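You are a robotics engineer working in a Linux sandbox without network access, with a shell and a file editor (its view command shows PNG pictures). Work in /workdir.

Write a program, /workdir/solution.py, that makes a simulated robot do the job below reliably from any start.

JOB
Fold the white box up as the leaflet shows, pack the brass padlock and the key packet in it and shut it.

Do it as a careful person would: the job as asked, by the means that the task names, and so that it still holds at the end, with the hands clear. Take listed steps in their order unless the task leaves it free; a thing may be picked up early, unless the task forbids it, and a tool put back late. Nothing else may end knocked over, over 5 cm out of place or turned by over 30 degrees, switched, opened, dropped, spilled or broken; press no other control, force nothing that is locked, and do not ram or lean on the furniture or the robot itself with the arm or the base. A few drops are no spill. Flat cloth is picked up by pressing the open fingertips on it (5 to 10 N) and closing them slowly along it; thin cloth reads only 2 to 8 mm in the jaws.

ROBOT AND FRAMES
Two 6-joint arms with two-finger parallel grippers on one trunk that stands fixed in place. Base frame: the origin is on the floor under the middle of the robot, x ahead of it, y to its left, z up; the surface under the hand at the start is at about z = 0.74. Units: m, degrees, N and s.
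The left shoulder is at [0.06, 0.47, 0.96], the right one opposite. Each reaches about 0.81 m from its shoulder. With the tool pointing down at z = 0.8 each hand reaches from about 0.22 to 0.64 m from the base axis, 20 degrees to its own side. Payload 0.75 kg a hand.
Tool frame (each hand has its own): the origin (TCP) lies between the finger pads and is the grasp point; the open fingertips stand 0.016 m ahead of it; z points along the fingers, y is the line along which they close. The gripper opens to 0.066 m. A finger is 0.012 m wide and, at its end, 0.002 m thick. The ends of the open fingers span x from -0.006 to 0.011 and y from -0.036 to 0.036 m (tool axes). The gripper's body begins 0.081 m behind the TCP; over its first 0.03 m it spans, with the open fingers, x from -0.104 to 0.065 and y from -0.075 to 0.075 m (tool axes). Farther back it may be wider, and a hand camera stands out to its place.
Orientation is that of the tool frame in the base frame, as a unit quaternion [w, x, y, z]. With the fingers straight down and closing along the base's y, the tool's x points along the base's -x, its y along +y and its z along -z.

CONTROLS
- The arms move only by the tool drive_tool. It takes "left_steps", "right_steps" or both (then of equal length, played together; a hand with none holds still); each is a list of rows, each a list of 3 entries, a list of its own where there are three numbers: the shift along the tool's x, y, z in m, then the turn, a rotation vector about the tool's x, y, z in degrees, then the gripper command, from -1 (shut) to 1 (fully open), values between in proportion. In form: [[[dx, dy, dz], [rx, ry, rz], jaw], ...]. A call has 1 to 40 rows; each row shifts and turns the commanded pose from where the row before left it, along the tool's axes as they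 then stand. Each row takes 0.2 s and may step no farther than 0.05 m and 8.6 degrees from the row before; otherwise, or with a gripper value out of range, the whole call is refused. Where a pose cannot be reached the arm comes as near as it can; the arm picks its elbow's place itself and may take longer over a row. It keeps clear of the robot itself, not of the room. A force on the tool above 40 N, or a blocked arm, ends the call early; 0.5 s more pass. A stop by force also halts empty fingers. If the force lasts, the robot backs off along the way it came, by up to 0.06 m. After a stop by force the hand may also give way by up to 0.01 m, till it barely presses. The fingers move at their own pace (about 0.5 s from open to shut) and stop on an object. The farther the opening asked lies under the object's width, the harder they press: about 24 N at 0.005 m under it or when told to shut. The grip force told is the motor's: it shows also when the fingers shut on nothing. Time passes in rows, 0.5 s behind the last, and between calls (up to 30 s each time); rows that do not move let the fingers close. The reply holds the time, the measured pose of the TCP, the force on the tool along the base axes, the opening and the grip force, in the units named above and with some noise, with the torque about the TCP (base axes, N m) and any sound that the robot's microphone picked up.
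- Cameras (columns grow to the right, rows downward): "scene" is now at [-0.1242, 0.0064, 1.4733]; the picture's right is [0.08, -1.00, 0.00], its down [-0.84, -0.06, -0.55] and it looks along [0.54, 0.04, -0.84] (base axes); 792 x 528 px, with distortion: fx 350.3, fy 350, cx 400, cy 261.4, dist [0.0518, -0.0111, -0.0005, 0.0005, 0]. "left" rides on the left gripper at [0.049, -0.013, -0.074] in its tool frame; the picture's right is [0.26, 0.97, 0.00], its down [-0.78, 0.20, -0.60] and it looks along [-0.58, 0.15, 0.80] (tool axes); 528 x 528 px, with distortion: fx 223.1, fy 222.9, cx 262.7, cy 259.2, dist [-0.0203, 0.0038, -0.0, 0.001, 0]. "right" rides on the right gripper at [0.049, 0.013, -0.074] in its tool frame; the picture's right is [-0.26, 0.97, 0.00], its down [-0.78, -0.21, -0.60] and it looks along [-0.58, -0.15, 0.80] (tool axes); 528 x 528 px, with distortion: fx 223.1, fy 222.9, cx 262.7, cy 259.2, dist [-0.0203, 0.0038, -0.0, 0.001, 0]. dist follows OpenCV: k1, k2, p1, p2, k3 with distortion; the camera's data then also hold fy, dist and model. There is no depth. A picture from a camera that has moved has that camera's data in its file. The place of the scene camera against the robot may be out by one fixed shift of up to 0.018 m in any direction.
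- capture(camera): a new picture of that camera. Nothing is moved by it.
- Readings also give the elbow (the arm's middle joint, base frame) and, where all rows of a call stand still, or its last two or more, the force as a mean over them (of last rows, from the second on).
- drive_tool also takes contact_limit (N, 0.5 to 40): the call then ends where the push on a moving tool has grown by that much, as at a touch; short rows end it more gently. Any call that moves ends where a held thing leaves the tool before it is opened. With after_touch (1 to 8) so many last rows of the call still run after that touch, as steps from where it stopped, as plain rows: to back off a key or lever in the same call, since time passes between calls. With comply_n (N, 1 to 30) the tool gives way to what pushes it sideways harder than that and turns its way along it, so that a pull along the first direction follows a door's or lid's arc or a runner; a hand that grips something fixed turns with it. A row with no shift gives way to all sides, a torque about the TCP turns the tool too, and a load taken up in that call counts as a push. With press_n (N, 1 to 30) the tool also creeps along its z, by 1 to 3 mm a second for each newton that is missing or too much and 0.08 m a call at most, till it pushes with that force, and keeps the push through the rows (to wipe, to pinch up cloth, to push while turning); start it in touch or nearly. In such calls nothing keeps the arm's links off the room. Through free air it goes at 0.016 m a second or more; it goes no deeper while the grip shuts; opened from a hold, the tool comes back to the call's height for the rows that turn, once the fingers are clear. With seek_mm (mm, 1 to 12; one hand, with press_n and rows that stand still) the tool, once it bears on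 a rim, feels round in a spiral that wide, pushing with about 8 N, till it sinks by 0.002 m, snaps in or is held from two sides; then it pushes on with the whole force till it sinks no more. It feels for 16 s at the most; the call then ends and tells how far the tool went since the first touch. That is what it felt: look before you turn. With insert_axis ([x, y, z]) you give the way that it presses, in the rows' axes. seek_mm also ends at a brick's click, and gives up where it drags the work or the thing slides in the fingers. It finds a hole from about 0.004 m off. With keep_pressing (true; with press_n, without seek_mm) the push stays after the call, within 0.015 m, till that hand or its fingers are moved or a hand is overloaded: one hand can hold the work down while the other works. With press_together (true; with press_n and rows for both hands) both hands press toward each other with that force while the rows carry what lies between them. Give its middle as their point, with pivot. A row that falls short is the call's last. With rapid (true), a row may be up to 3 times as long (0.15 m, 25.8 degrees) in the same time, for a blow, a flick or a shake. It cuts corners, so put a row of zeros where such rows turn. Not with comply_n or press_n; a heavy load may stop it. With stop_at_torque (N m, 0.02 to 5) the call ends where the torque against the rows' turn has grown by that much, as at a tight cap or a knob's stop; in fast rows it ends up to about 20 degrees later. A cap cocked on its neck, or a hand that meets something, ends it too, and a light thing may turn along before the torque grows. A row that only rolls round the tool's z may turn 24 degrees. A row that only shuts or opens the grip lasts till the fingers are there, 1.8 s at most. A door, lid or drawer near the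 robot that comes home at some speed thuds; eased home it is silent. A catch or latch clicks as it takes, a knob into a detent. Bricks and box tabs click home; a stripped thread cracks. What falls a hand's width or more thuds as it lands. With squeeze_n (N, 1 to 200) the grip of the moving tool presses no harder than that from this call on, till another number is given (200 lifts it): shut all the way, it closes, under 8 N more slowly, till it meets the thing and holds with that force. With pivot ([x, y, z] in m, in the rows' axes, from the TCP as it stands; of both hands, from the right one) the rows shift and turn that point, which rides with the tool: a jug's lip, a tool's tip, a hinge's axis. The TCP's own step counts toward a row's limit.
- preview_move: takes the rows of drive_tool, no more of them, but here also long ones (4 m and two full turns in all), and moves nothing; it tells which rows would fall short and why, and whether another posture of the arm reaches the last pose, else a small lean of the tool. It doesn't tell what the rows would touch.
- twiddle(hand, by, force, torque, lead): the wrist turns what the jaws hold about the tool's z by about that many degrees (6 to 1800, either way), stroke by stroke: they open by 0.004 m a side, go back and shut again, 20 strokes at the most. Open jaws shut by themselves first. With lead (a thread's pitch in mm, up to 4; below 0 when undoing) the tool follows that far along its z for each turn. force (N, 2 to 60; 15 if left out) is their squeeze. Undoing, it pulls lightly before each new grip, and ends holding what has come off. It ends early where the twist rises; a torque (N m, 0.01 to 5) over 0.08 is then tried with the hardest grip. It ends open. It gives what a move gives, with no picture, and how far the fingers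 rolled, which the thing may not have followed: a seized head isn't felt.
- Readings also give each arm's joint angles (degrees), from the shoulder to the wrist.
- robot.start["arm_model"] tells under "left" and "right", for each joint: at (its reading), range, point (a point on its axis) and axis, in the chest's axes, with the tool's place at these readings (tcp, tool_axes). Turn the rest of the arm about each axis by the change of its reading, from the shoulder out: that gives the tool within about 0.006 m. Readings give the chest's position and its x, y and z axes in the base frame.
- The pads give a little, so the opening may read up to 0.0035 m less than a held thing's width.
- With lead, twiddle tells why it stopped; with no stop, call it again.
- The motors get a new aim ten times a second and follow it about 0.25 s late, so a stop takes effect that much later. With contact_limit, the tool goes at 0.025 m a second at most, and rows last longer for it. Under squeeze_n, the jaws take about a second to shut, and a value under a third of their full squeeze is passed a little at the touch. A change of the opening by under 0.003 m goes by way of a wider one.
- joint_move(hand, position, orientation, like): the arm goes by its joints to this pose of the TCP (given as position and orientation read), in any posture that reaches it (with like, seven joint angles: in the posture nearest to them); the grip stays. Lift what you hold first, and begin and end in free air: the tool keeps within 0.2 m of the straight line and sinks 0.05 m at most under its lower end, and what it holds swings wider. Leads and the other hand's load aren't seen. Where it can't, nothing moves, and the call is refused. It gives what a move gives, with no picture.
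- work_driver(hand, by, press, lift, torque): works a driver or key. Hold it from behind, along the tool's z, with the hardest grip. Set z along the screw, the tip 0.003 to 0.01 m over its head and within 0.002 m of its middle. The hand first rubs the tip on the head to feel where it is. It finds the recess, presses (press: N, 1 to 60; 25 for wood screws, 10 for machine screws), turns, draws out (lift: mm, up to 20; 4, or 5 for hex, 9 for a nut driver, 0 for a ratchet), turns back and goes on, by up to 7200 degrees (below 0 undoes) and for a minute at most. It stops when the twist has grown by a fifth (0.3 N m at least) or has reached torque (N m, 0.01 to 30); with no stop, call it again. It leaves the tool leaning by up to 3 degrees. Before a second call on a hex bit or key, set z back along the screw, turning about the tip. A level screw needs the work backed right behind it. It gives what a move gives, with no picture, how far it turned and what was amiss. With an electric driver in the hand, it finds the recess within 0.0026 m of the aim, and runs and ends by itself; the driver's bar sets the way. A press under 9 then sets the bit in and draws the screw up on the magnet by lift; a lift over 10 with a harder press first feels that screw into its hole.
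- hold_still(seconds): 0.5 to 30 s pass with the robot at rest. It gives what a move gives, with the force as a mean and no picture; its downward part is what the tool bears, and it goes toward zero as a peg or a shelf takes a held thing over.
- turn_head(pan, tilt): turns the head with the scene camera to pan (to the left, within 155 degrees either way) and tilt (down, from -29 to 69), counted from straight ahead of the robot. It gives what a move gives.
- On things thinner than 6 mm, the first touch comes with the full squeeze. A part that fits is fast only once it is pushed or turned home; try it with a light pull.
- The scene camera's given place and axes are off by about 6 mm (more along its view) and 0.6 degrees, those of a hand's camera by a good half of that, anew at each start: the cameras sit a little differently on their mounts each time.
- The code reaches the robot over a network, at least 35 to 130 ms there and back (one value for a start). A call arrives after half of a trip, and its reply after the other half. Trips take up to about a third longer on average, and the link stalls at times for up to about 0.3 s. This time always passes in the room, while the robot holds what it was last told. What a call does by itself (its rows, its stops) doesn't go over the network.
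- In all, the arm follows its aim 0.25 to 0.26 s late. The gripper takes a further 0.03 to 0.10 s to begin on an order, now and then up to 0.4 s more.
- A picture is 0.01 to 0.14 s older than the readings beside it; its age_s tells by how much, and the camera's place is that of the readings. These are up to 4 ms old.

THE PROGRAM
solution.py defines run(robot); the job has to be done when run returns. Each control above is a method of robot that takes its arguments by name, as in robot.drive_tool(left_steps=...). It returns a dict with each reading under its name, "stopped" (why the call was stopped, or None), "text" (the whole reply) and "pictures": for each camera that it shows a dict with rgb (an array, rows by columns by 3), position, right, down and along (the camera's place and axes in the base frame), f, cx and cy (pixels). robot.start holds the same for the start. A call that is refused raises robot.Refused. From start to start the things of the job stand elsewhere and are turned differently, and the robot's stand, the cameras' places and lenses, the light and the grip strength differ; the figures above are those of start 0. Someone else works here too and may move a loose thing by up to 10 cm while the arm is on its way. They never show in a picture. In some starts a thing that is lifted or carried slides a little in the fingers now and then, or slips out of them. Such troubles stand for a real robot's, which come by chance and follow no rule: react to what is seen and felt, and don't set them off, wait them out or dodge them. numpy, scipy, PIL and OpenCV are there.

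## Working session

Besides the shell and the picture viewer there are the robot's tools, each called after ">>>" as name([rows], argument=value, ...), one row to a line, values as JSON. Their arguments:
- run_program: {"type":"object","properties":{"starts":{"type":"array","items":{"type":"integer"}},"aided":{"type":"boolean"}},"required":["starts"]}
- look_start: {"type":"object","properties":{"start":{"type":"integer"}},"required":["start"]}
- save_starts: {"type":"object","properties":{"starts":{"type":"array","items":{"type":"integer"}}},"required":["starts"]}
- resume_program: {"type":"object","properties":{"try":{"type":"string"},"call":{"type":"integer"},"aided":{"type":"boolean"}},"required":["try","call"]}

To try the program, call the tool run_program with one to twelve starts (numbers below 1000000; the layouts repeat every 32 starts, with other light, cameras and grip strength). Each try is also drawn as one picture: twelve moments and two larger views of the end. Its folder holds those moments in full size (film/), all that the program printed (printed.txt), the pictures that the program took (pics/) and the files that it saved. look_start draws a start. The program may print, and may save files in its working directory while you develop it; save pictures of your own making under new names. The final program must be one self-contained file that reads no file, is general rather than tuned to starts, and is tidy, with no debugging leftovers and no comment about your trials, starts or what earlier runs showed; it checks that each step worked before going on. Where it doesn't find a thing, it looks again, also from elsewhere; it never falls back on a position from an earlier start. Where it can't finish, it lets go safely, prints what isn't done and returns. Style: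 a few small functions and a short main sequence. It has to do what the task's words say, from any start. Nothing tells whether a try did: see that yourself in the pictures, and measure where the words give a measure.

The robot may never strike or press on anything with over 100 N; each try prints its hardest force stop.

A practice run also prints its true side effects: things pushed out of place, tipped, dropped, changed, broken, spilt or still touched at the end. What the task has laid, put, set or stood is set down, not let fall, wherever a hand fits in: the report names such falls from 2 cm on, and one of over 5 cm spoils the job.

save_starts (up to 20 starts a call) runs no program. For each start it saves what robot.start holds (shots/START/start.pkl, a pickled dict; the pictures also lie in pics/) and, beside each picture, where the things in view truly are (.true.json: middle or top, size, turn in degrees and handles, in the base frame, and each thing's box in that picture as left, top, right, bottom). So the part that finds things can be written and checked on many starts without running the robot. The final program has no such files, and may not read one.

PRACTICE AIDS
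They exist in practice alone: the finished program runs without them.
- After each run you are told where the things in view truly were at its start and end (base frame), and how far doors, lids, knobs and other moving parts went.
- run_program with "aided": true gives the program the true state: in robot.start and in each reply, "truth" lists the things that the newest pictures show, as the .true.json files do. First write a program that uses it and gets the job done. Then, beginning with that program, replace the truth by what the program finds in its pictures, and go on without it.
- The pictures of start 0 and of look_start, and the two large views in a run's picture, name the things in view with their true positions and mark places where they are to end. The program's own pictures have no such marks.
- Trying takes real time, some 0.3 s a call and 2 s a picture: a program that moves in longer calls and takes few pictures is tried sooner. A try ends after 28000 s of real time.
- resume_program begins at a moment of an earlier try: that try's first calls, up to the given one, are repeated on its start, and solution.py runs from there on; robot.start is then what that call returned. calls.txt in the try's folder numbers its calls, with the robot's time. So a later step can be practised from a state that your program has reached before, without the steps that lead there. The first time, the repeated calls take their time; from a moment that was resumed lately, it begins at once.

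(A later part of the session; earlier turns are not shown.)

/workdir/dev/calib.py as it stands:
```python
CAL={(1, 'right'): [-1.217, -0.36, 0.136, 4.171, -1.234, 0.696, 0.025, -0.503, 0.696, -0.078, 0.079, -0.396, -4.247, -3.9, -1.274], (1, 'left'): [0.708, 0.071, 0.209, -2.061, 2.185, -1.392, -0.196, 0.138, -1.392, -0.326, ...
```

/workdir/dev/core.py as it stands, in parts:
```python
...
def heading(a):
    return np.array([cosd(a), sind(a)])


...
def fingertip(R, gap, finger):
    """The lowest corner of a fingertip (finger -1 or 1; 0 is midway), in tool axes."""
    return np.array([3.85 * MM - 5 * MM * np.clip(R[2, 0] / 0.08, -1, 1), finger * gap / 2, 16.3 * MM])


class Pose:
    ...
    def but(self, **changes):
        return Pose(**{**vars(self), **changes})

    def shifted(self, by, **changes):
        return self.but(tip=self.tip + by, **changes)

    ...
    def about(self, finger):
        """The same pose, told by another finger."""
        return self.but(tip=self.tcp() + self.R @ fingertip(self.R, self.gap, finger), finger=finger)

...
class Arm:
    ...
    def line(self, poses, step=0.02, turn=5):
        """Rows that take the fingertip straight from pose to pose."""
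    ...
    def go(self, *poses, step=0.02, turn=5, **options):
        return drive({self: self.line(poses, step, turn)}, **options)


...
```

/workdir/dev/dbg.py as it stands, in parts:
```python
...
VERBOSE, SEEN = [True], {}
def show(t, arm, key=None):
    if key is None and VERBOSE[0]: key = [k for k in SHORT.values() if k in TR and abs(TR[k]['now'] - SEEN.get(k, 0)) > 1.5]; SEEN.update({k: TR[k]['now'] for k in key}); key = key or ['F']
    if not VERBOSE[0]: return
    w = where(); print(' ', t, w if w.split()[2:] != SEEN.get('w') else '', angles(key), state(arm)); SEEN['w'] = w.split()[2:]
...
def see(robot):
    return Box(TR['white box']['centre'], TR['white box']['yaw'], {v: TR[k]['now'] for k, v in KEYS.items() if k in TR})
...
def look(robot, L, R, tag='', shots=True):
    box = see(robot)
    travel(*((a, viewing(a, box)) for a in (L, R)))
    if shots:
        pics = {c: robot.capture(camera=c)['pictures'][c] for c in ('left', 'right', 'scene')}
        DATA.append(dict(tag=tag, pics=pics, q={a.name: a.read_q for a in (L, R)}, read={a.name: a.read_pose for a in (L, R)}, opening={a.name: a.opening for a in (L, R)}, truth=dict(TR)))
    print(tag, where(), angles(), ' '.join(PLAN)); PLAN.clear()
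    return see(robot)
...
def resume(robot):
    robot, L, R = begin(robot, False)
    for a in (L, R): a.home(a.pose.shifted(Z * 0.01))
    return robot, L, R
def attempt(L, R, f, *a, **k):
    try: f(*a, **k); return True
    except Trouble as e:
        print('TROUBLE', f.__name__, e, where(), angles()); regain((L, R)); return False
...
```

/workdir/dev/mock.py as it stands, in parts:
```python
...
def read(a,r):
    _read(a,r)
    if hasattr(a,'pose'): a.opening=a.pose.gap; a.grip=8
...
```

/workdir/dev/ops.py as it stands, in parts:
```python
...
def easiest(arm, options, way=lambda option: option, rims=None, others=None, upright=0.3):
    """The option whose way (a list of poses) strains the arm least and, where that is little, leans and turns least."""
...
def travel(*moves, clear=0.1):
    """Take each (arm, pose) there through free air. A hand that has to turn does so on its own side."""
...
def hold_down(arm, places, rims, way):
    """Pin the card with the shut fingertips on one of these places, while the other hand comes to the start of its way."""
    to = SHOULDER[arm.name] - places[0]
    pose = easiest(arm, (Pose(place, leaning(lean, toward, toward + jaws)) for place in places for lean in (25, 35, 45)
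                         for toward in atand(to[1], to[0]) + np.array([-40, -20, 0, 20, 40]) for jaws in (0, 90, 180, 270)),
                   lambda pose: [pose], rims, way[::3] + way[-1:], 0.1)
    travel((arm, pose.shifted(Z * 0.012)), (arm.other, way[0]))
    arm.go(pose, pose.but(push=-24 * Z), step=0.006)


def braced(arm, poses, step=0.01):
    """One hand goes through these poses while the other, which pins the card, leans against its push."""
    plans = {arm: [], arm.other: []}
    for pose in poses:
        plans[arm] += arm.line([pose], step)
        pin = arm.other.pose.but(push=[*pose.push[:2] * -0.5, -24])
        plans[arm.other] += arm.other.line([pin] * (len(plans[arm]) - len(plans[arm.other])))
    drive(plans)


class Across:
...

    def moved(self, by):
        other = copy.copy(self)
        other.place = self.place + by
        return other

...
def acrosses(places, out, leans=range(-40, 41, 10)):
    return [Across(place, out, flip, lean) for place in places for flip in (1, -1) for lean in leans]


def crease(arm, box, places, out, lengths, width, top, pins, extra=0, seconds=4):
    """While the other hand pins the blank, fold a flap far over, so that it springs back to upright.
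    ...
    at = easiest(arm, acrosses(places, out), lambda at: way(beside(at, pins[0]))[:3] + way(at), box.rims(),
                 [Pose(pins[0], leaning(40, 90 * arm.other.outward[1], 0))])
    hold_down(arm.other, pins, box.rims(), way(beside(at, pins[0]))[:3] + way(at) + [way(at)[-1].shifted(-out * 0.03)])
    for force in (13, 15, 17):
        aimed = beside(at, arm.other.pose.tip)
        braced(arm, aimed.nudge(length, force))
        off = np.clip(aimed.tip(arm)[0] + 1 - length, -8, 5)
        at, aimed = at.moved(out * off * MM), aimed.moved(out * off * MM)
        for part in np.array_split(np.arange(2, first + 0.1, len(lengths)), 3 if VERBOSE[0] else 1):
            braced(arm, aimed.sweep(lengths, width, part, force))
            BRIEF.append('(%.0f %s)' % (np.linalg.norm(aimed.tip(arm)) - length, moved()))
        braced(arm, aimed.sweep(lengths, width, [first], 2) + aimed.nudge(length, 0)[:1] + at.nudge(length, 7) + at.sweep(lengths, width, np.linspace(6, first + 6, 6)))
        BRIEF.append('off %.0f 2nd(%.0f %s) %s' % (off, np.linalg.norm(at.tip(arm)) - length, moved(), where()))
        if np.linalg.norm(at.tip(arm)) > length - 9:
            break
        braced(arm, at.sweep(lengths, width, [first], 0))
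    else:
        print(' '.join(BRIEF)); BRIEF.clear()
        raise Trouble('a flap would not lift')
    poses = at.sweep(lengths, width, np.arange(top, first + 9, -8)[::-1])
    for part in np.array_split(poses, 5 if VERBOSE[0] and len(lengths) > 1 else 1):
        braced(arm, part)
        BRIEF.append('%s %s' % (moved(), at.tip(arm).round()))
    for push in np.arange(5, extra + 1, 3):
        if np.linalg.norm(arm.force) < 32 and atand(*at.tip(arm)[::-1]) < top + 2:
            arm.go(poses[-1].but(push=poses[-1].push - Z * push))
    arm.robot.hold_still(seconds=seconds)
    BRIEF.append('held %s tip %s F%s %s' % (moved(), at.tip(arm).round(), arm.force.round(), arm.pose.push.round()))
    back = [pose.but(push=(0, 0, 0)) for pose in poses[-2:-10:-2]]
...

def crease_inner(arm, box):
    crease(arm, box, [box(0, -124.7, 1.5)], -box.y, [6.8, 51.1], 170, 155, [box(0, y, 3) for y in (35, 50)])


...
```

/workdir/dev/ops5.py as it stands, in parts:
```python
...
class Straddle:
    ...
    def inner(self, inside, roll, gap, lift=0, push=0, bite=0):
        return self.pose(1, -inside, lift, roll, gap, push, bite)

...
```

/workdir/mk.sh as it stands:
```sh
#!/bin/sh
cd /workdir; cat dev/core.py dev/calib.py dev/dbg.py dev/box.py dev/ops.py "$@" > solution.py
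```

```bash
cd /workdir; ls runs | tail -20; ls runs/050_start23 runs/050_start23/film; cat runs/050_start23/printed.txt | tail -60; cat dev/mock.py; cat dev/vis0.py
```

```text
042_start23
043_start1
044_start1
044_start27
045_start1
045_start27
046_start1
046_start27
047_start1
047_start23
047_start27
048_start1
048_start23
048_start27
049_start1
049_start23
049_start27
050_start1
050_start23
050_start27
runs/050_start23:
calls.txt
data.pkl
film
film.png
pics
printed.txt
solution.py

runs/050_start23/film:
00_0s.png
01_18s.png
02_30s.png
03_57s.png
04_79s.png
05_97s.png
06_127s.png
07_149s.png
08_170s.png
09_211s.png
10_250s.png
11_273s.png
flat t29 box 424 -49 741 -173.0 t0  l0.12 l0.27
(-1 R=4) (-1 R=11) (-1 R=20) off -1 2nd(-3 R=32) t51 box 425 -50 741 -173.0 t0 R=140 rf=-9 rb=-9 [-29.  24.] held R=151 rf=-46 rb=-46 tip [-21.  13.] F[-2.  2. 23.] [  1.   0. -27.]
R t78 box 420 -43 741 -172.0 t0 R=90 rf=-23 rb=-23 r0.47 l0.46
slid t88 box 384 -28 742 180.0 t0 R=90 rf=-23 rb=-23 r0.29
(-1 R=90 L=11 rf=-23 rb=-23) (-1 L=20) (-1 L=28) off 1 2nd(-5 L=34) t107 box 384 -29 741 179.0 t0 L=136 lf=-2 lb=-2 [-29.  30.] held L=150 lf=-42 lb=-36 tip [-27.  18.] F[ 9.  4. 20.] [ -1.   0. -27.]
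L t132 box 379 -23 742 179.0 t0 R=90 L=90 rf=-23 lf=-22 rb=-23 lb=-18 r0.77 l0.32
ears t170 box 382 -26 741 178.0 t0 R=90 L=89 rf=90 lf=-22 rb=90 lb=-18 r0.71 l0.58 l0.86 r0.58
ears t211 box 383 -25 741 178.0 t0 R=90 L=90 rf=90 lf=91 rb=90 lb=93 r0.85 l0.66 l0.60 r0.50
(-1 L=90 rf=90 lf=91 rb=90 lb=93 F=3 T=3 I=2) (-0 T=9 I=8) (-1 F=-0 T=20 I=16) off 1 2nd(-1 F=4) t232 box 383 -25 741 178.0 t0 F=-0 T=43 I=18 [31. 43.] F=8 T=64 I=15 [ 4. 45.] F=5 T=87 [-9. 42.] F=2 T=115 [-23.  32.] F=-0 T=134 [-32.  22.] held T=136 I=13 tip [-32.  22.] F[-10.  14.   5.] [-0. -1. -4.]
  r4 t252 box 384 -25 741 178.0 t0 T=78 I=6 l e[-4 -2  1] r[0 1 0] F[-11  19  10] g65.8/0
  r7  F=36 l e[-4 -1 -1] r[0 0 0] F[ 1  6 -7] g65.8/0
  r10  F=14 l e[1 1 1] r[0 0 0] F[-7  6  4] g65.7/0
  r15  F=87 l e[-1  2  0] r[0 0 0] F[-8 13  2] g65.8/1
  r16  rf=92 F=90 l e[-1  0  2] r[0 0 0] F[-9 14  5] g52.4/2
  r17  T=88 l e[-1  0  0] r[0 0 0] F[-8 12  3] g45.6/1
  r18  rf=90 T=98 I=12 l e[-4  0 -1] r[0 0 0] F[-10  17   4] g43.6/4
  r19  I=20 l e[-3  0  4] r[0 0 0] F[-11  20  10] g39.2/4
  r20  I=35 l e[-1  0  6] r[0 0 0] F[-4  8 15] g33.6/10
  ! 264.9 stopped in row 2 (left hand): the held thing left the tool; the commanded pose is now the measured one
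TROUBLE roll_in the arms were stopped: stopped in row 2 (left hand): the held thing left the tool; the commanded pose is now the measured one t265 box 384 -25 741 178.0 t0 R=90 L=90 rf=90 lf=90 rb=90 lb=93 F=90 T=98 I=43
front t272 box 384 -26 741 178.0 t0 R=90 L=90 rf=89 lf=89 rb=90 lb=92 F=51 T=79 I=23 l0.46 r0.49 l0.62
import sys, pickle, json, os, copy
import numpy as np
S=int(sys.argv[1]); G={}
exec(open('/workdir/solution.py').read(),G)
from scipy.spatial.transform import Rotation as Rot
q2R=lambda q:Rot.from_quat(np.roll(q,-1)).as_matrix()
class Robot:
    class Refused(Exception): pass
    def __init__(s):
        s.t0=0; s.start=pickle.load(open(f'/workdir/shots/{S}/start.pkl','rb')); s.start['truth']=json.load(open(f'/workdir/shots/{S}/pics/000_scene.true.json'))['things']
        s.st={k:v for k,v in s.start.items() if k!='pictures'}; s.st['text']=''; s.st['stopped']=None; s.q={}; s.n=0; s.lo={}; s.hi={}
        s.P={n:(np.array(s.st[n+'_position']),q2R(s.st[n+'_orientation'])) for n in('left','right')}
    def drive_tool(s,**kw):
        for n in('left','right'):
            p,R=s.P[n]
            for d,w,j in kw.get(n+'_steps',[]):
                assert np.linalg.norm(d)<=0.05*(3 if kw.get('rapid') else 1) and np.linalg.norm(w)<=8.6*(3 if kw.get('rapid') else 1) and abs(j)<=1,(d,w,j)
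                p=p+R@d; R=R@Rot.from_rotvec(w,degrees=True).as_matrix(); s.n+=1
                q=s.q[n]=G['ik'](n,p,R); s.st[n+'_opening']=(j+1)*0.033
                s.lo[n]=np.minimum(s.lo.get(n,q),q); s.hi[n]=np.maximum(s.hi.get(n,q),q)
                s.st[n+'_joint angles']=np.insert(q*(np.array([-1,1,1,-1,1,-1]) if n=='left' else 1),2,0).tolist()
            s.P[n]=p,R; s.st[n+'_position']=p.tolist(); s.st[n+'_orientation']=np.roll(Rot.from_matrix(R).as_quat(),1).tolist()
        return dict(s.st)
    def joint_move(s,hand,position,orientation,like=None):
        s.P[hand]=np.array(position),q2R(orientation); s.q[hand]=G['ik'](hand,*s.P[hand])
        return s.drive_tool(**{hand+'_steps':[[[0,0,0],[0,0,0],s.st[hand+'_opening']/0.0331-1]]})
    def capture(s,camera,**k): return dict(text='',truth=s.st['truth'],pictures={camera:s.start['pictures'][camera]})
    def hold_still(s,**kw): return dict(s.st)
    def turn_head(s,**kw): return dict(s.st)
_read=G['Arm'].read
def read(a,r):
    _read(a,r)
    if hasattr(a,'pose'): a.opening=a.pose.gap; a.grip=8
G['Arm'].read=read
def setnow(**k):
    for t in r.st['truth']:
        if G['SHORT'].get(t['name']) in k: t['now']=k[G['SHORT'][t['name']]]
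def wrap(name,after):
    f=G.get(name)
    def g(*a,**k):
        o=f(*a,**k); after(*a); return o
    if f: G[name]=g
def slid(arms,box,side,goal):
    for t in r.st['truth']:
        if t['name']=='white box': t['centre']=list(goal.centre); t['yaw']=goal.yaw
wrap("slide",slid); wrap("raise_side",lambda a,b,s:setnow(**{"R" if s>0 else "L":88})); wrap("fold_ear",lambda a,b,s,e,*k:setnow(**{("r" if s>0 else "l")+("b" if e>0 else "f"):88}))
G['Across'].tip=lambda s,a:(a.pose.tip-s.place)@s.plane*1000
os.chdir('/workdir/tmp'); r=Robot()
import io,contextlib
with contextlib.redirect_stdout(io.StringIO()) if len(sys.argv)<3 else contextlib.nullcontext(): G['run'](r)
print('ok rows',r.n); [print(n,r.lo[n].round(),r.hi[n].round()) for n in r.lo]
from scipy.optimize import least_squares
from scipy.ndimage import map_coordinates, gaussian_filter
def lens(c, V):
    x, y = V[..., 0] / V[..., 2], V[..., 1] / V[..., 2]; k1, k2, p1, p2, k3 = c['dist']; r = x * x + y * y; f = 1 + k1 * r + k2 * r * r + k3 * r ** 3
    return np.stack([c['f'] * (x * f + 2 * p1 * x * y + p2 * (r + 2 * x * x)) + c['cx'], c['fy'] * (y * f + p1 * (r + 2 * y * y) + 2 * p2 * x * y) + c['cy']], -1)
def at(im, q): return map_coordinates(im, [q[..., 1], q[..., 0]], order=1, mode='nearest')
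def rv2R(v): return Rot.from_rotvec(v).as_matrix()
MOUNT = {n: (np.array([0.0485, s * 0.013, -0.074]), np.array([[-s * 0.2562, 0.9666, 0], [-0.7759, -s * 0.2055, -0.5964], [-0.5763, -s * 0.153, 0.8027]]).T) for n, s in (('left', -1), ('right', 1))}
def finger_edges(gap):
    P, T = [], []
    for s in (1, -1):
        A, B = np.array([-1.2, gap * 500, 16.1]), np.array([8.9, gap * 500 + 0.2, 16.5])
        for a, b, n in ((A + 25 * np.array([-.352, .093, -1]), A, 12), (A, B, 8), (B, B + 20 * np.array([.215, .379, -1]), 12)):
            t = np.linspace(.15, .85, n)[:, None]; P.append((a + (b - a) * t) * [1, s, 1]); T.append(np.tile((b - a) * [s, 1, s], (n, 1)))
    return np.vstack(P) / 1000, np.vstack(T) / 1e6
def find_mount(name, pics, gap):
    p0, Rc = MOUNT[name]; P, T = finger_edges(gap); x = np.zeros(3); c = pics[0]
    lin = gaussian_filter(np.mean([c['rgb'].astype(float).mean(2) for c in pics], 0), 0.7)
    for rg in (22, 16, 12, 8, 5, 3, 3):
        uv = lens(c, (P - p0 - x) @ Rc); t = lens(c, (P + T - p0 - x) @ Rc) - uv; n = np.c_[-t[:, 1], t[:, 0]]; n /= np.linalg.norm(n, axis=1)[:, None]
        if at(lin, uv + 22 * n).mean() < at(lin, uv - 22 * n).mean(): n = -n
        s = np.arange(-rg, rg + .1, 0.25); q = uv[:, None] + s[None, :, None] * n[:, None]
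        gr = (at(lin, q + 0.5 * n[:, None]) - at(lin, q - 0.5 * n[:, None])); e = q[np.arange(len(q)), gr.argmax(1)]; ok = gr.max(1) > 6
        r = least_squares(lambda x: np.r_[((lens(c, (P - p0 - x) @ Rc) - e) * n).sum(1) * ok, x / 0.01], x, loss='cauchy', f_scale=max(.5, rg / 5)); x = r.x
    return p0 + x, np.median(abs(r.fun))
OUTLINE = [[(0, -182.6), (28, -182.6)], [(32, -185.7), (63, -185.7)], [(67, -182.6), (82.5, -182.6)], [(82.5, -182.6), (84.6, -131.5)],
 [(89.5, -127.8), (128, -127.8), (137.6, -107.5), (137.6, -70)], [(139.5, -68), (139.5, 68)], [(137.6, 70), (137.6, 107.5), (128, 127.8), (89.5, 127.8)],
 [(90, 132.5), (99, 138), (108, 148), (117, 161.5), (126.6, 180), (126.6, 232.7), (84, 249.6)], [(77, 259), (65.5, 301.6), (0, 301.6)], [(65, -67), (31, -67)], [(31, -63), (65, -63)]]
def outline(step=4):
    P, N = [], []
    for ch in OUTLINE:
        for a, b in zip(ch, ch[1:]):
            a, b = np.array(a, float), np.array(b, float); L = np.linalg.norm(b - a); d = (b - a) / L; n = np.array([d[1], -d[0]])
            if a[1] in (-67, -63): n = -n if False else n
            for t in np.linspace(2, L - 2, max(2, int(L / step))):
                for s in (1, -1): P.append(np.r_[(a + d * t) * [s, 1], 3]); N.append(np.r_[n * [s, 1], 0])
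    return np.array(P) / 1000, np.array(N)
def flat_edges(c, pos, Rc, W, NW, rg):
    if 'lin' not in c:
        c['lin'] = gaussian_filter(c['rgb'][..., 2].astype(float), 0.7); mx = c['rgb'].max(2)
        c['dark'] = cv2.dilate(cv2.morphologyEx((mx < 0.38 * np.percentile(mx, 90)).astype(np.uint8), cv2.MORPH_OPEN, np.ones((7, 7))), np.ones((9, 9))).astype(float)
    pr = lambda P: lens(c, (P - pos) @ Rc)
    uv = pr(W); t = pr(W + np.cross(NW, Z) * 1e-4) - uv; n = np.c_[t[:, 1], -t[:, 0]]; n *= np.sign(((pr(W + NW * 1e-4) - uv) * n).sum(1))[:, None]; n /= np.linalg.norm(n, axis=1)[:, None] + 1e-12
    s = np.arange(-rg, rg + .1, 0.25); q = uv[:, None] + s[None, :, None] * n[:, None]
    gr = at(c['lin'], q - 0.5 * n[:, None]) - at(c['lin'], q + 0.5 * n[:, None]); k = gr.argmax(1); e = q[np.arange(len(q)), k]
    V = (W - pos) @ Rc
    ok = (gr.max(1) > 10) & (at(c['dark'], e) == 0) & (uv > 4).all(1) & (uv[:, 0] < c['rgb'].shape[1] - 5) & (uv[:, 1] < c['rgb'].shape[0] - 5) & (V[:, 2] > 0.03) & (np.hypot(V[:, 0], V[:, 1]) < 1.7 * V[:, 2]) & (k > 0) & (k < len(s) - 1)
    return ok, e, n
```

View /workdir/start0/pics/000_scene.png

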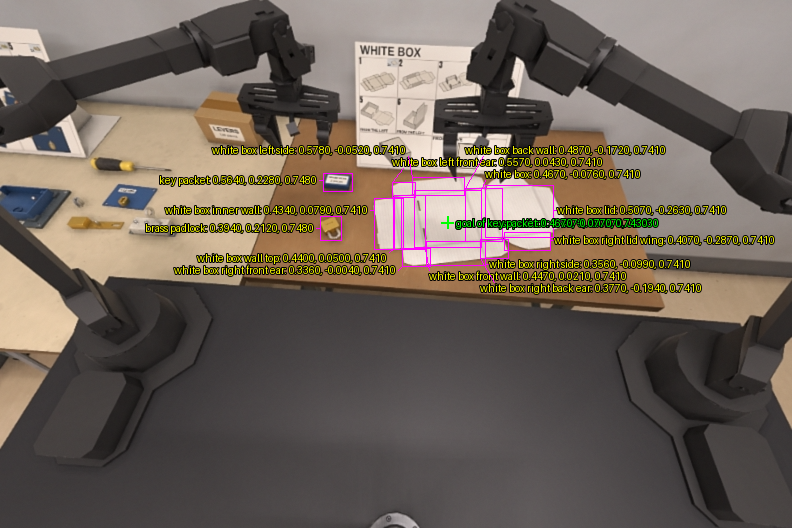

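```bash
cd /workdir; tail -12 runs/050_start1/printed.txt; echo; tail -18 runs/050_start27/printed.txt; grep -n "" runs/050_start23/calls.txt | sed -n '100,150p' | cut -c1-150
```

```text
  r7  F=-1 l e[-14 -13   2] r[-1  0 -2] F[ 1 -1 -8] g66.2/0
  r10 t230 box 378 -68 742 178.0 t0 F=-1 l e[2 2 1] r[0 0 0] F[-7  7  5] g66.1/0
  r15  F=-1 l e[-8 -6  3] r[0 0 0] F[-8 12  1] g66.2/0
  r16  F=-1 l e[-8 -7  2] r[-1  0  0] F[-8 10  2] g52.1/0
  r17  F=-1 l e[-8 -3 -1] r[0 0 0] F[-7 12  1] g46.4/0
  r18  F=-1 l e[-9 -4 -2] r[ 0  0 -1] F[-9 14  2] g42.3/0
  r19  F=-1 l e[-11  -6  -2] r[ 0  0 -1] F[-7 13  2] g38.4/0
  r20  F=-1 l e[-11 -11  -1] r[-1  0 -1] F[0 0 4] g33.6/0
  r21  F=-1 l e[ -9 -13   3] r[-1  0 -1] F[ 1 -2  4] g27.4/0
  r22  F=-1 l e[ -9 -18   4] r[-1  0 -1] F[ 11 -16  -7] g0.3/17
  end  F=-1 l e[-10 -18   4] r[-1  0 -1] F[  9 -16  -6] g0.3/17
front t247 box 378 -68 742 178.0 t0 R=89 L=89 rf=89 lf=93 rb=93 lb=92 F=-1 T=3 I=2 l0.34 r0.50 l0.63

slid t86 box 385 -28 742 180.0 t0 R=90 rf=-37 rb=-35 r0.29
(-1 R=90 L=10 rf=-37 rb=-35) (-1 L=18) (-1 L=28) off -0 2nd(-6 L=37) t105 box 384 -29 741 179.0 t0 L=136 lf=-2 lb=-2 [-29.  28.] held L=150 lf=-42 lb=-36 tip [-28.  17.] F[10.  5. 19.] [ -1.   0. -27.]
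L t130 box 379 -21 741 179.0 t0 R=90 L=90 rf=-37 lf=-22 rb=-35 lb=-18 r0.78 l0.33
ears t167 box 381 -24 742 178.0 t0 R=90 L=89 rf=94 lf=-22 rb=94 lb=-18 r0.71 l0.58 l0.86 r0.60
ears t209 box 380 -25 741 179.0 t0 R=90 L=90 rf=94 lf=94 rb=94 lb=98 r0.86 l0.64 l0.55 r0.51
(-1 L=90 rf=94 lf=94 rb=94 lb=98 F=3) (-1 F=1 T=10 I=10) (-2 T=16 I=17) off 0 2nd(-3 F=5 T=21 I=19) t229 box 381 -24 741 179.0 t0 F=-0 T=44 I=22 [29. 42.] F=7 T=61 I=19 [ 5. 44.] F=5 T=86 [-11.  41.] F=2 T=114 [-25.  31.] F=1 T=132 [-32.  23.] held T=134 I=16 tip [-32.  23.] F[-7. 11.  4.] [-0. -1. -4.]
  r4 t249 box 381 -24 741 179.0 t0 T=77 I=8 l e[-1 -3  1] r[0 0 0] F[-6 15 11] g65.9/0
  r7  F=34 l e[-2 -2 -2] r[0 0 0] F[ 3  4 -8] g65.9/1
  r10  F=13 l e[ 0 -1 -1] r[0 0 0] F[-5  7  4] g65.8/0
  r15  F=91 l e[ 0 -1 -1] r[0 0 0] F[-8 12  1] g65.9/0
  r16 t256 box 382 -24 741 179.0 t0 rf=97 lf=97 l e[ 1 -1  0] r[0 0 0] F[-7 14  5] g52.9/2
  r17  T=87 l e[ 1 -1 -1] r[0 0 1] F[-6 12  3] g45.8/2
  r18  rf=94 lf=94 T=94 I=14 l e[ 1 -1  0] r[0 0 0] F[-5 13  5] g41.9/1
  r19  T=99 I=20 l e[ 2 -1  3] r[0 0 0] F[-6 15  9] g38.8/2
  r20  I=37 l e[ 4 -1  4] r[0 0 0] F[-2 10 14] g32.9/7
  ! 261.3 stopped in row 2 (left hand): the held thing left the tool; the commanded pose is now the measured one
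TROUBLE roll_in the arms were stopped: stopped in row 2 (left hand): the held thing left the tool; the commanded pose is now the measured one t261 box 382 -25 741 179.0 t0 R=91 L=91 rf=92 lf=92 rb=94 lb=98 F=90 T=98 I=49
front t269 box 383 13 741 179.0 t0 R=91 L=90 rf=89 lf=89 rb=93 lb=97 F=52 T=78 I=23 l0.44 r0.49 l0.67
100:100 221.4 s drive_tool
101:101 223.4 s drive_tool
102:102 225.3 s drive_tool
103:103 227.2 s drive_tool
104:104 231.9 s drive_tool
105:105 233.1 s drive_tool
106:106 235.2 s drive_tool
107:107 236.4 s drive_tool
108:108 237.7 s drive_tool
109:109 238.7 s drive_tool
110:110 243.4 s hold_still
111:111 245.2 s drive_tool
112:112 249.6 s drive_tool
113:113 251.6 s drive_tool
114:114 253.5 s drive_tool
115:115 255.6 s drive_tool
116:116 258.1 s drive_tool
117:117 259.1 s drive_tool
118:118 260.2 s drive_tool
119:119 261.8 s drive_tool
120:120 262.7 s drive_tool
121:121 263.7 s drive_tool
122:122 264.9 s drive_tool
123:123 267.8 s drive_tool
124:124 268.7 s joint_move
125:125 269.5 s joint_move
126:126 272.4 s drive_tool
127:127 272.6 s capture
128:128 272.7 s capture
129:129 272.8 s capture
```

```bash
cd /workdir; sed -n '225,363p' dev/ops5.py
```

```text
    holder = arm.other
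    grips = [wall_grip(box, side, 0, flip, lean * end * side) for flip in (1, -1) for lean in (33, 38)]
    _, (grip,) = easiest((holder, [grip]) for grip in grips if grip.R[:, 0] @ box.y * end > 0)
    take_side(holder, box, side, grip)
    show('held %.2f' % strain(holder, [grip]), holder)
    way = [place(-15, 22)] + [place(angle, 10) for angle in np.linspace(-15, reach, 9)]
    _, poses = easiest(((arm, [Pose(p + R[:, 2] * 0.018, R) for p in way[::3]])
                        for R in stances(arm, way[4], range(0, 360, 30), (0, 10, 20, 30))), 0.5)
    R = poses[0].R
    poses = [Pose(p + R[:, 2] * 0.018, R) for p in way]
    show('ear strain %.2f' % strain(arm, poses), arm)
    travel((arm, poses[0]))
    arm.go(*poses[1:6], step=0.012)
    show('half', arm)
    arm.go(*poses[6:], step=0.012)
    show('swept', arm)
    arm.go(poses[-2].shifted(Z * 0.005), poses[-3].shifted(Z * 0.015), poses[-4].shifted(Z * 0.05))
    holder.go(grip, grip)


def across_front(arm, box, way):
    """The easiest of the ways that a function gives for the jaws across the front wall."""
    ats = (Straddle(box(0, -71.6, 3), -box.y, flip, lean) for flip in (1, -1) for lean in range(-30, 31, 10))
    return easiest(((arm, way(at), at) for at in ats), 0.3)[1:]


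def tip_up(arm, box, end):
    """Take a side and tilt the box, so that this end of the blank comes off the table."""
    _, (grip,), side = easiest(((arm, [wall_grip(box, side, 0, flip, lean * end)], side) for side in (1, -1) for flip in (1, -1)
                                for lean in (30 * side, 38 * side)), 0.3)
    shut = take_side(arm, box, side, grip)
    tilt, edge = rot(box.x, 7 * end), box(0, -71.6 * end)
    arm.go(shut.but(tip=edge + tilt @ (shut.tip - edge) + Z * 0.012, R=tilt @ shut.R), step=0.008, turn=3)
    show('tipped %.2f' % strain(arm, [grip]), arm)
    return grip, shut


def raise_front(arm, box):
    """One hand lifts the blank by a side while the other slides a finger under the front wall, then raises it."""
    poses, at = across_front(arm, box, lambda at: [at.outer(130, 3, -45), at.outer(95, 3, -45)] + [
        at.outer(88 * cosd(a), 88 * sind(a), -45) for a in (15, 30, 45)] + [at.outer(62 * cosd(a), 62 * sind(a), -50) for a in (60, 75, 88)])
    print('arc', at.lean, at.flip, '%.2f' % strain(arm, poses))
    travel((arm, poses[0]))
    grip, shut = tip_up(arm.other, box, -1)
    arm.go(poses[1], step=0.01)
    show('under', arm)
    arm.other.go(shut, grip, grip, step=0.01)
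    hold_down(arm.other, box(0, 22, 3), box.y)
    show('held', arm.other)
    arm.go(*poses[2:5], step=0.012)
    show('up', arm)
    arm.go(*poses[5:], step=0.012)
    show('upright', arm)
    arm.go(*poses[-2:-4:-1], at.outer(115, 25, -45))
    show('free', arm)


def roll_in(arm, box):
    """One finger stands the front wall up and rolls the inner wall over, while the other backs it, until the tabs click."""
    def way(at):
        poses = [at.inner(-110, -45, 50, lift=58), at.inner(-80, -45, 50, lift=58)]
        poses += [at.inner(-90 * cosd(a), -45, 50, lift=90 * sind(a)) for a in (45, 60, 75, 90)]
        poses += [at.inner(16, -45, 50, lift=87), at.inner(30, -44, 50, lift=76)]
        return poses + [at.outer(1.5, *row) for row in ((35, -32, 45), (35, -9, 37), (32, 0, 32), (26, 0, 26), (21, 0, 19), (18, 0, 10))]
    poses, at = across_front(arm, box, way)
    print('roll', at.lean, at.flip, '%.2f' % strain(arm, poses))
    travel((arm, poses[0]))
    for i, j in ((1, 5), (5, 6), (6, 7), (7, 8), (8, 9), (9, 10), (10, 11), (11, 12), (12, 13), (13, 14)):
        arm.go(*[p.but(bite=0.003 * (j > 9) + 0.006 * (j > 13)) for p in poses[i:j] + [poses[j - 1]]], step=0.008, turn=4, squeeze_n=200)
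        show('r%d %s' % (j, arm.load.round()), arm)
        arm.stiffen()
    arm.robot.capture(camera='scene')
    arm.load *= 0
    arm.go(at.outer(8, 18, 0, 26), at.outer(8, 18, 0, 26), at.outer(8, 80, 0, 26))
    show('free', arm)


def grasps(arm, place, yaw):
    """Poses with the open jaws round a thing, closing along a bearing."""
    for flip, lean in itertools.product((0, 180), range(-40, 41, 10)):
        jaw = rot(Z, yaw + flip) @ X
        yield Pose([place[0], place[1], TABLE + 0.004], rot(jaw, lean) @ frame(-Z, jaw), OPEN), flip, lean


def lid_place(box, angle, along, off=0):
    back = min(0.55 * angle, 86)
    return box.on('lid', 0, 124.4 + along, off, {'back': back, 'lid': angle - back})


def toward_lid(arm, box, way):
    """The easiest of the ways that a function gives for a hand that leans toward the lid."""
    def stance(aside, turn):
        return lambda lean: rot(box.y, aside) @ rot(box.x, -lean) @ frame(-Z, rot(Z, turn) @ box.x)
    return easiest(((arm, way(stance(aside, turn))) for aside in (-20, -10, 0, 10, 20) for turn in (0, 90, 180, 270)), 0.3)[1]


def raise_lid(arm, box):
    """One hand tips the box while the other gets under the lid, then stands it up."""
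    poses = toward_lid(arm, box, lambda R: [Pose(box(0, 285, 6), R(45)), Pose(box(0, 243, 6), R(45))] + [
        Pose(lid_place(box, angle, 108, max(0, 22 - angle / 3)), R(45 - angle / 10)) for angle in range(15, 106, 15)])
    print('lid %.2f' % strain(arm, poses))
    travel((arm, poses[0]))
    grip, shut = tip_up(arm.other, box, 1)
    arm.go(poses[1], step=0.01)
    show('under', arm)
    arm.other.go(shut, shut.but(push=-10 * Z), step=0.01)
    arm.go(*poses[2:5], step=0.015)
    show('up', arm)
    arm.go(*poses[5:], step=0.015)
    show('upright', arm)
    arm.go(*poses[-2:-6:-1], poses[-5].shifted(box.y * 0.04))
    arm.other.go(grip, grip)
    show('free', arm)


def shut_lid(arm, box):
    """One hand holds the front wall down while the other brings the lid over and presses it home."""
    hold_down(arm.other, box(0, -68.5, 56))
    show('held', arm.other)
    start = box.bends['back'] + box.bends['lid']
    angles = [*np.linspace(start, 120, 6), 130, 140, 150, 160, 170, 180]
    poses = toward_lid(arm, box, lambda R: [Pose(lid_place(box, start, 105, 35), R(45))] + [
        Pose(lid_place(box, angle, 105, max(0, 22 - angle / 3)), R(50 - angle / 8)) for angle in angles])
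    print('shut %.2f' % strain(arm, poses))
    travel((arm, poses[0]))
    arm.go(*poses[1:7], step=0.015)
    for pose in poses[7:]:
        show('s', arm)
        arm.stiffen()
        arm.go(pose, step=0.008)
    show('down', arm)
    arm.go(poses[-1].shifted(-box.y * 0.005, push=-10 * Z), poses[-1].shifted(-box.y * 0.005, push=-10 * Z))
    show('pressed', arm)
    arm.robot.hold_still(seconds=5)
    arm.load *= 0
    arm.go(poses[-1], poses[-1].shifted(Z * 0.01), step=0.005)
    show('eased', arm)
    arm.go(poses[-1].shifted(Z * 0.06), step=0.01)
    show('off', arm)
```

```bash
cd /workdir; cp dev/ops.py dev/ops6.py; python3 - <<'E'
import re
s=open('dev/ops.py').read()
s=s.replace('''    arm.go(pose, pose.but(push=-24 * Z), step=0.006)
''','''    arm.go(pose, pose.but(push=-18 * Z), step=0.006)
''')
s=s.replace('''    plans = {arm: [], arm.other: []}
    for pose in poses:
        plans[arm] += arm.line([pose], step)
        pin = arm.other.pose.but(push=[*pose.push[:2] * -0.5, -24])
''','''    plans = {arm: [], arm.other: []}
    down = min(most, 28 - np.linalg.norm(arm.other.force) - arm.other.pose.push[2])
    for pose in poses:
        plans[arm] += arm.line([pose], step)
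        pin = arm.other.pose.but(push=[*pose.push[:2] * -0.5, -down])
''').replace('def braced(arm, poses, step=0.01):','def braced(arm, poses, step=0.01, most=24):')
s=s.replace('''    def moved(self, by):''','''    def inner(self, *place):
        """The pose of the inner fingertip."""
        return self(*place).but(finger=self.flip)

    def moved(self, by):''')
a=s.index('def crease_inner'); b=s.index('def grasps')
s=s[:a]+'''def crease_inner(arm, box, top=108):
    crease(arm, box, [box(0, -124.7, 1.5)], -box.y, [6.8, 51.1], 170, top, [box(0, y, 3) for y in (35, 50)], 0, 0.5)


def roll_in(arm, box):
    """One finger stands the front wall up and rolls the inner wall over the ears. The other backs it until the tabs click."""
    def way(at):
        return [at.inner((112, 26), -35, (0, 0), 0)] + [
            at.inner(far * heading(a), roll, 2.5 * heading(a + 90), gap) for a, far, roll, gap in (
                (19, 85, -35, 0), (32, 78, -35, 0), (48, 73, -35, 0), (66, 71, -28, 20), (84, 70, -20, 44), (102, 70, -14, 60), (118, 70, -8, 62), (130, 64, -4, 56))] + [
            at((1.5, z), 0, push, gap, bite) for z, push, gap, bite in (
                (40, (-3, -4), 44, 0), (32, (-4, -6), 40, 0), (22, (-4, -8), 35, 1), (12, (-4, -8), 30, 2), (10, (-4, -4), 22, 6), (11, (-4, 0), 10, 10))]
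    poses = easiest(arm, map(way, acrosses([box(0, -71.6, 1.5)], -box.y, (-10, 0, 10))), others=[arm.other.pose])
    travel((arm, poses[0]))
    for i, j in ((1, 2), (2, 3), (3, 4), (4, 6), (6, 8), (8, 9), (9, 10), (10, 15)):
        braced(arm, poses[i:j] + poses[j - 1:j] * 3 * (j == 15), 0.008, 16)
        show('r%d' % j, arm)
    free = poses[-1].about(0).but(gap=0.03, bite=0, push=(0, 0, 0))
    braced(arm, [free, free, free.shifted(Z * 0.06)], 0.02, 16)


'''+s[b:]
s=s.replace("3 if VERBOSE[0] else 1","1").replace("5 if VERBOSE[0] and len(lengths) > 1 else 1","2 if VERBOSE[0] and len(lengths) > 1 else 1")
open('dev/ops.py','w').write(s)
E
cat > dev/h3.py <<'E'
def main(robot):
    robot, L, R = resume(robot)
    box = see(robot)
    crease_inner(L, box)
    attempt(L, R, roll_in, L, see(robot))
    box = look(robot, L, R, 'front')
E
./mk.sh dev/h3.py; sed -n '88,99p' runs/050_start23/calls.txt; sed -n '88,99p' runs/050_start27/calls.txt; grep -n "def which" dev/dbg.py
```

```text
88 195.7 s drive_tool
89 199.2 s drive_tool
90 201.1 s drive_tool
91 204.7 s hold_still
92 207.0 s drive_tool
93 208.2 s drive_tool
94 210.9 s drive_tool
95 211.0 s capture
96 211.2 s capture
97 211.3 s capture
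98 217.4 s drive_tool
99 219.3 s drive_tool
88 193.5 s drive_tool
89 196.8 s drive_tool
90 199.0 s drive_tool
91 202.6 s hold_still
92 205.0 s drive_tool
93 206.8 s drive_tool
94 209.2 s drive_tool
95 209.3 s capture
96 209.4 s capture
97 209.4 s capture
98 215.3 s drive_tool
99 217.1 s drive_tool
24:def which(robot):
```

>>> resume_program(try="050_start23", call=97, aided=true)

```text
start 23: the program ran to its end; ended at 256 s after 26 calls; force stops 0; side effects: none; picture: runs/051_start23/film.png
truly, at the start (base frame, m): white box middle [0.424, -0.049, 0.741], turned -173.0 degrees; brass padlock middle [0.382, 0.335, 0.748], turned -17.0 degrees; white box inside top [0.424, -0.051, 0.743], turned -173.0 degrees; key packet middle [0.422, 0.204, 0.748], turned -35.0 degrees; white box right side middle [0.312, -0.062, 0.741], turned to -0.0 degrees (shut 90.0, open 0.0); white box right front ear middle [0.3, 0.034, 0.741], turned to -0.0 degrees (shut 90.0, open 0.0); white box right back ear middle [0.323, -0.159, 0.741], turned to 0.0 degrees (shut 90.0, open 0.0); white box front wall middle [0.413, 0.048, 0.741], turned to -0.0 degrees (shut 90.0, open 0.0); white box back wall middle [0.436, -0.147, 0.741], turned to -0.0 degrees (shut 90.0, open 0.0); white box wall top middle [0.409, 0.078, 0.741], turned to -0.0 degrees (shut 90.0, open 0.0); white box inner wall middle [0.406, 0.107, 0.741], turned to -0.0 degrees (shut 90.0, open 0.0); white box left side middle [0.536, -0.036, 0.741], turned to -0.0 degrees (shut 90.0, open 0.0); white box right lid wing middle [0.345, -0.254, 0.741], turned to 0.0 degrees (shut 90.0, open 0.0); white box left front ear middle [0.525, 0.061, 0.741], turned to -0.0 degrees (shut 90.0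, open 0.0); white box lid middle [0.446, -0.239, 0.741], turned to -0.0 degrees (shut 90.0, open 0.0); white box left back ear middle [0.548, -0.133, 0.741], turned to 0.0 degrees (shut 90.0, open 0.0)
truly, at the end (base frame, m): white box middle [0.38, -0.026, 0.741], turned 178.0 degrees; brass padlock middle [0.457, 0.272, 0.748], turned 0.0 degrees; white box inside top [0.38, -0.028, 0.743], turned 178.0 degrees; key packet middle [0.328, 0.27, 0.748], turned -90.0 degrees; white box inner wall middle [0.384, 0.1, 0.785], turned to 3.5 degrees (shut 90.0, open 0.0); white box wall top middle [0.384, 0.098, 0.755], turned to 72.7 degrees (shut 90.0, open 0.0); white box lid middle [0.374, -0.217, 0.742], turned to -0.1 degrees (shut 90.0, open 0.0); white box right back ear middle [0.318, -0.092, 0.771], turned to 90.6 degrees (shut 90.0, open 0.0); white box right front ear middle [0.323, 0.044, 0.771], turned to 90.3 degrees (shut 90.0, open 0.0); white box front wall middle [0.384, 0.072, 0.747], turned to 11.2 degrees (shut 90.0, open 0.0); white box back wall middle [0.377, -0.124, 0.742], turned to 0.0 degrees (shut 90.0, open 0.0); white box right lid wing middle [0.272, -0.217, 0.742], turned to 0.0 degrees (shut 90.0, open 0.0); white box left back ear middle [0.438, -0.097, 0.771], turned to 88.6 degrees (shut 90.0, open 0.0); white box left front ear middle [0.443, 0.04, 0.771], turned to 91.1 degrees (shut 90.0, open 0.0); white box lid flap middle [0.371, -0.305, 0.741], turned to 0.0 degrees (shut 90.0, open 0.0); white box left lid wing middle [0.476, -0.223, 0.742], turned to 0.0 degrees (shut 90.0, open 0.0)
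truly, parts that move: white box right side turns from 90 (shut) to 0 (open) degrees: -0 at the start, -0 to 150.4 on the way, 84.1 at the end; white box right front ear turns from 90 (shut) to 0 (open) degrees: -0 at the start, -43.1 to 157.2 on the way, 90.3 at the end; white box right back ear turns from 90 (shut) to 0 (open) degrees: 0 at the start, -43 to 158.5 on the way, 90.6 at the end; white box front wall turns from 90 (shut) to 0 (open) degrees: -0 at the start, -0 to 21.6 on the way, 11.2 at the end; white box back wall turns from 90 (shut) to 0 (open) degrees: -0 at the start, -0.5 to 0.2 on the way, 0 at the end; white box wall top turns from 90 (shut) to 0 (open) degrees: -0 at the start, -0 to 126.6 on the way, 72.7 at the end; white box inner wall turns from 90 (shut) to 0 (open) degrees: -0 at the start, -0 to 17 on the way, 3.5 at the end; white box left side turns from 90 (shut) to 0 (open) degrees: -0 at the start, -0 to 149.9 on the way, 84.1 at the end
(-2 R=90 L=90 rf=90 lf=91 rb=91 lb=89 T=19 I=16) off 1 2nd(-2 F=5) t226 box 382 -23 741 178.0 t0 F=-0 T=54 [22. 45.] F=6 T=78 I=14 [-3. 43.] held - tip [-3. 43.] F[-9. 13.  3.] [-0. -3. -2.]
  r2 t240 box 382 -23 741 178.0 t0 F=-0 T=52 I=7 l e[4 2 4] r[0 0 1] F[-9  8  5] g0.3/17
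  r3  F=6 T=60 l e[3 2 3] r[0 0 1] F[ 1  1 -8] g0.3/17
  r4  F=13 T=72 I=10 l e[2 2 2] r[0 0 0] F[ 0  3 -7] g0.3/17
  r6  F=16 I=8 l e[1 0 3] r[0 0 0] F[-10  11   2] g44.3/1
  r8  F=20 T=89 I=11 l e[1 2 2] r[0 0 0] F[-12  14   3] g63.0/1
  r9  F=22 T=111 l e[0 3 1] r[0 0 0] F[-12  17   2] g56.4/1
  r10 t248 box 383 -23 741 178.0 t0 L=88 rf=102 lf=102 F=20 T=127 l e[ 1  5 -1] r[0 0 1] F[-13  18   3] g44.7/2
  r15  R=84 L=84 rf=90 lf=91 F=12 T=73 I=4 l e[ -5 -16   7] r[-1 -1 -1] F[ 11 -13  -4] g0.3/16
front t256 box 380 -26 741 178.0 t0 R=84 L=84 rf=90 lf=91 rb=91 lb=89 F=11 T=73 I=4 l0.49 r0.50 l1.22[ 0.93  0.5   0.32 -0.37 -2.94  1.22]
```

```bash
cd /workdir; python3 - <<'E'
s=open('dev/ops.py').read()
a=s.index('def roll_in'); b=s.index('def grasps')
s=s[:a]+'''def roll_in(arm, box):
    """One finger stands the front wall up, and the other rolls the inner wall over the ears until its tabs click."""
    def way(at):
        poses = [at((72, 30), -40), at((68, -0.5), -40), at((66, -0.5), -40, (0, -3)), at((55, -0.5), -40, (-8, -2))]
        poses += [at(55 * heading(a - 1), -40, 3 * heading(a + 90) - 8 * heading(a)) for a in (10, 22, 36)]
        poses += [at((60, 14), -40), at((60, 2), -40), at((45, 3), -40)]
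        return poses + [at(45 * heading(a - 2), roll, 3.5 * heading(a + 90)) for a, roll in ((25, -42), (45, -46), (65, -50), (80, -53), (89, -54))] + [
            at((1.5, z), roll, push, gap, bite) for z, roll, push, gap, bite in (
                (45, -50, (-4, 0), 54, 0), (45, -32, (-5, -1), 48, 0), (43, -14, (-4, -3), 46, 0), (39, -3, (-3, -4), 44, 0), (32, 0, (-4, -6), 40, 0),
                (22, 0, (-4, -8), 35, 1), (12, 0, (-4, -8), 30, 2), (10, 0, (-4, -4), 22, 6), (11, 0, (-4, 0), 10, 10))]
    poses = easiest(arm, map(way, acrosses([box(0, -71.6, 1.5)], -box.y, (-10, 0, 10))), others=[arm.other.pose])
    travel((arm, poses[0]))
    for i, j in ((1, 7), (7, 10), (10, 15), (15, 16), (16, 17), (17, 18), (18, 19), (19, 24)):
        braced(arm, poses[i:j] + poses[j - 1:j] * 3 * (j == 24), 0.008, 24 if j < 8 else 16)
        show('r%d' % j, arm)
    free = poses[-1].about(0).but(gap=0.03, bite=0, push=(0, 0, 0))
    braced(arm, [free, free, free.shifted(Z * 0.06)], 0.02, 16)


'''+s[b:]
s=s.replace('top=108','top=122')
open('dev/ops.py','w').write(s)
E
./mk.sh dev/h3.py
```

```text
(no output)
```

>>> resume_program(try="050_start23", call=97, aided=true)

```text
start 23: the program ran to its end; ended at 260 s after 26 calls; force stops 0; side effects: none; picture: runs/052_start23/film.png
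truly, at the start (base frame, m): white box middle [0.424, -0.049, 0.741], turned -173.0 degrees; brass padlock middle [0.382, 0.335, 0.748], turned -17.0 degrees; white box inside top [0.424, -0.051, 0.743], turned -173.0 degrees; key packet middle [0.422, 0.204, 0.748], turned -35.0 degrees; white box right side middle [0.312, -0.062, 0.741], turned to -0.0 degrees (shut 90.0, open 0.0); white box right front ear middle [0.3, 0.034, 0.741], turned to -0.0 degrees (shut 90.0, open 0.0); white box right back ear middle [0.323, -0.159, 0.741], turned to 0.0 degrees (shut 90.0, open 0.0); white box front wall middle [0.413, 0.048, 0.741], turned to -0.0 degrees (shut 90.0, open 0.0); white box back wall middle [0.436, -0.147, 0.741], turned to -0.0 degrees (shut 90.0, open 0.0); white box wall top middle [0.409, 0.078, 0.741], turned to -0.0 degrees (shut 90.0, open 0.0); white box inner wall middle [0.406, 0.107, 0.741], turned to -0.0 degrees (shut 90.0, open 0.0); white box left side middle [0.536, -0.036, 0.741], turned to -0.0 degrees (shut 90.0, open 0.0); white box right lid wing middle [0.345, -0.254, 0.741], turned to 0.0 degrees (shut 90.0, open 0.0); white box left front ear middle [0.525, 0.061, 0.741], turned to -0.0 degrees (shut 90.0, open 0.0); white box lid middle [0.446, -0.239, 0.741], turned to -0.0 degrees (shut 90.0, open 0.0); white box left back ear middle [0.548, -0.133, 0.741], turned to 0.0 degrees (shut 90.0, open 0.0)
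truly, at the end (base frame, m): white box middle [0.382, -0.026, 0.741], turned 177.0 degrees; brass padlock middle [0.457, 0.272, 0.748], turned 0.0 degrees; white box inside top [0.382, -0.028, 0.743], turned 177.0 degrees; key packet middle [0.328, 0.27, 0.748], turned -90.0 degrees; white box inner wall middle [0.389, 0.129, 0.753], turned to 3.1 degrees (shut 90.0, open 0.0); white box lid middle [0.373, -0.217, 0.742], turned to -0.1 degrees (shut 90.0, open 0.0); white box wall top middle [0.388, 0.102, 0.743], turned to 18.3 degrees (shut 90.0, open 0.0); white box right front ear middle [0.328, 0.045, 0.768], turned to 90.3 degrees (shut 90.0, open 0.0); white box right back ear middle [0.321, -0.091, 0.768], turned to 90.6 degrees (shut 90.0, open 0.0); white box back wall middle [0.377, -0.124, 0.742], turned to 0.0 degrees (shut 90.0, open 0.0); white box front wall middle [0.386, 0.072, 0.742], turned to 0.0 degrees (shut 90.0, open 0.0); white box right lid wing middle [0.271, -0.216, 0.742], turned to 0.0 degrees (shut 90.0, open 0.0); white box left back ear middle [0.436, -0.097, 0.768], turned to 88.6 degrees (shut 90.0, open 0.0); white box left front ear middle [0.442, 0.039, 0.768], turned to 91.0 degrees (shut 90.0, open 0.0); white box lid flap middle [0.369, -0.305, 0.742], turned to 0.0 degrees (shut 90.0, open 0.0); white box left lid wing middle [0.475, -0.225, 0.742], turned to 0.0 degrees (shut 90.0, open 0.0)
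truly, parts that move: white box right side turns from 90 (shut) to 0 (open) degrees: -0 at the start, -0 to 89.9 on the way, 89.9 at the end; white box right front ear turns from 90 (shut) to 0 (open) degrees: -0 at the start, -0 to 90.3 on the way, 90.3 at the end; white box right back ear turns from 90 (shut) to 0 (open) degrees: 0 at the start, 0 to 90.7 on the way, 90.6 at the end; white box front wall turns from 90 (shut) to 0 (open) degrees: -0 at the start, -0.2 to 6.9 on the way, 0 at the end; white box back wall turns from 90 (shut) to 0 (open) degrees: -0 at the start, -0 to 0.2 on the way, 0 at the end; white box wall top turns from 90 (shut) to 0 (open) degrees: -0 at the start, -0.1 to 94.1 on the way, 18.3 at the end; white box inner wall turns from 90 (shut) to 0 (open) degrees: -0 at the start, -0.2 to 17 on the way, 3.1 at the end; white box left side turns from 90 (shut) to 0 (open) degrees: -0 at the start, -0 to 90.2 on the way, 90.1 at the end
(-2 R=90 L=90 rf=90 lf=91 rb=91 lb=89 T=18 I=17) off 1 2nd(-1 F=5) t226 box 382 -23 741 178.0 t0 F=7 T=58 I=15 [11. 44.] F=5 T=93 [-13.  40.] held - tip [-13.  40.] F[-8. 13.  3.] [-0. -3. -3.]
  r7 t242 box 382 -23 741 178.0 t0 F=-0 T=18 I=3 l e[-14 -14   3] r[-1  0 -2] F[ 0  0 -7] g65.9/0
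  r10 t244 box 384 -24 741 177.0 t0 T=11 l e[ 5 12  0] r[0 0 2] F[-13  19  14] g65.9/0
  r15  T=18 l e[-7 -6  4] r[ 0  0 -1] F[-6  6  5] g65.9/0
  r16  F=-0 l e[-7 -6  3] r[ 0  0 -1] F[ 3 -1 -7] g54.0/0
  r17  F=-0 l e[-10  -8   3] r[-1  0  0] F[-8  8  3] g47.6/0
  r18  F=-0 l e[-9 -6  1] r[ 0  0 -1] F[-8 11  2] g45.4/0
  r19  F=-0 l e[-8 -4 -2] r[0 1 0] F[-8 12  2] g44.4/0
  r24  F=-0 l e[ -8 -16   3] r[-1  0 -1] F[ 11 -15  -6] g0.2/17
front t260 box 382 -26 741 177.0 t0 R=90 L=90 rf=90 lf=91 rb=91 lb=89 T=18 I=3 l0.53 r0.46 l0.97[ 0.54  0.58  0.58 -0.29 -2.28  0.97]
```

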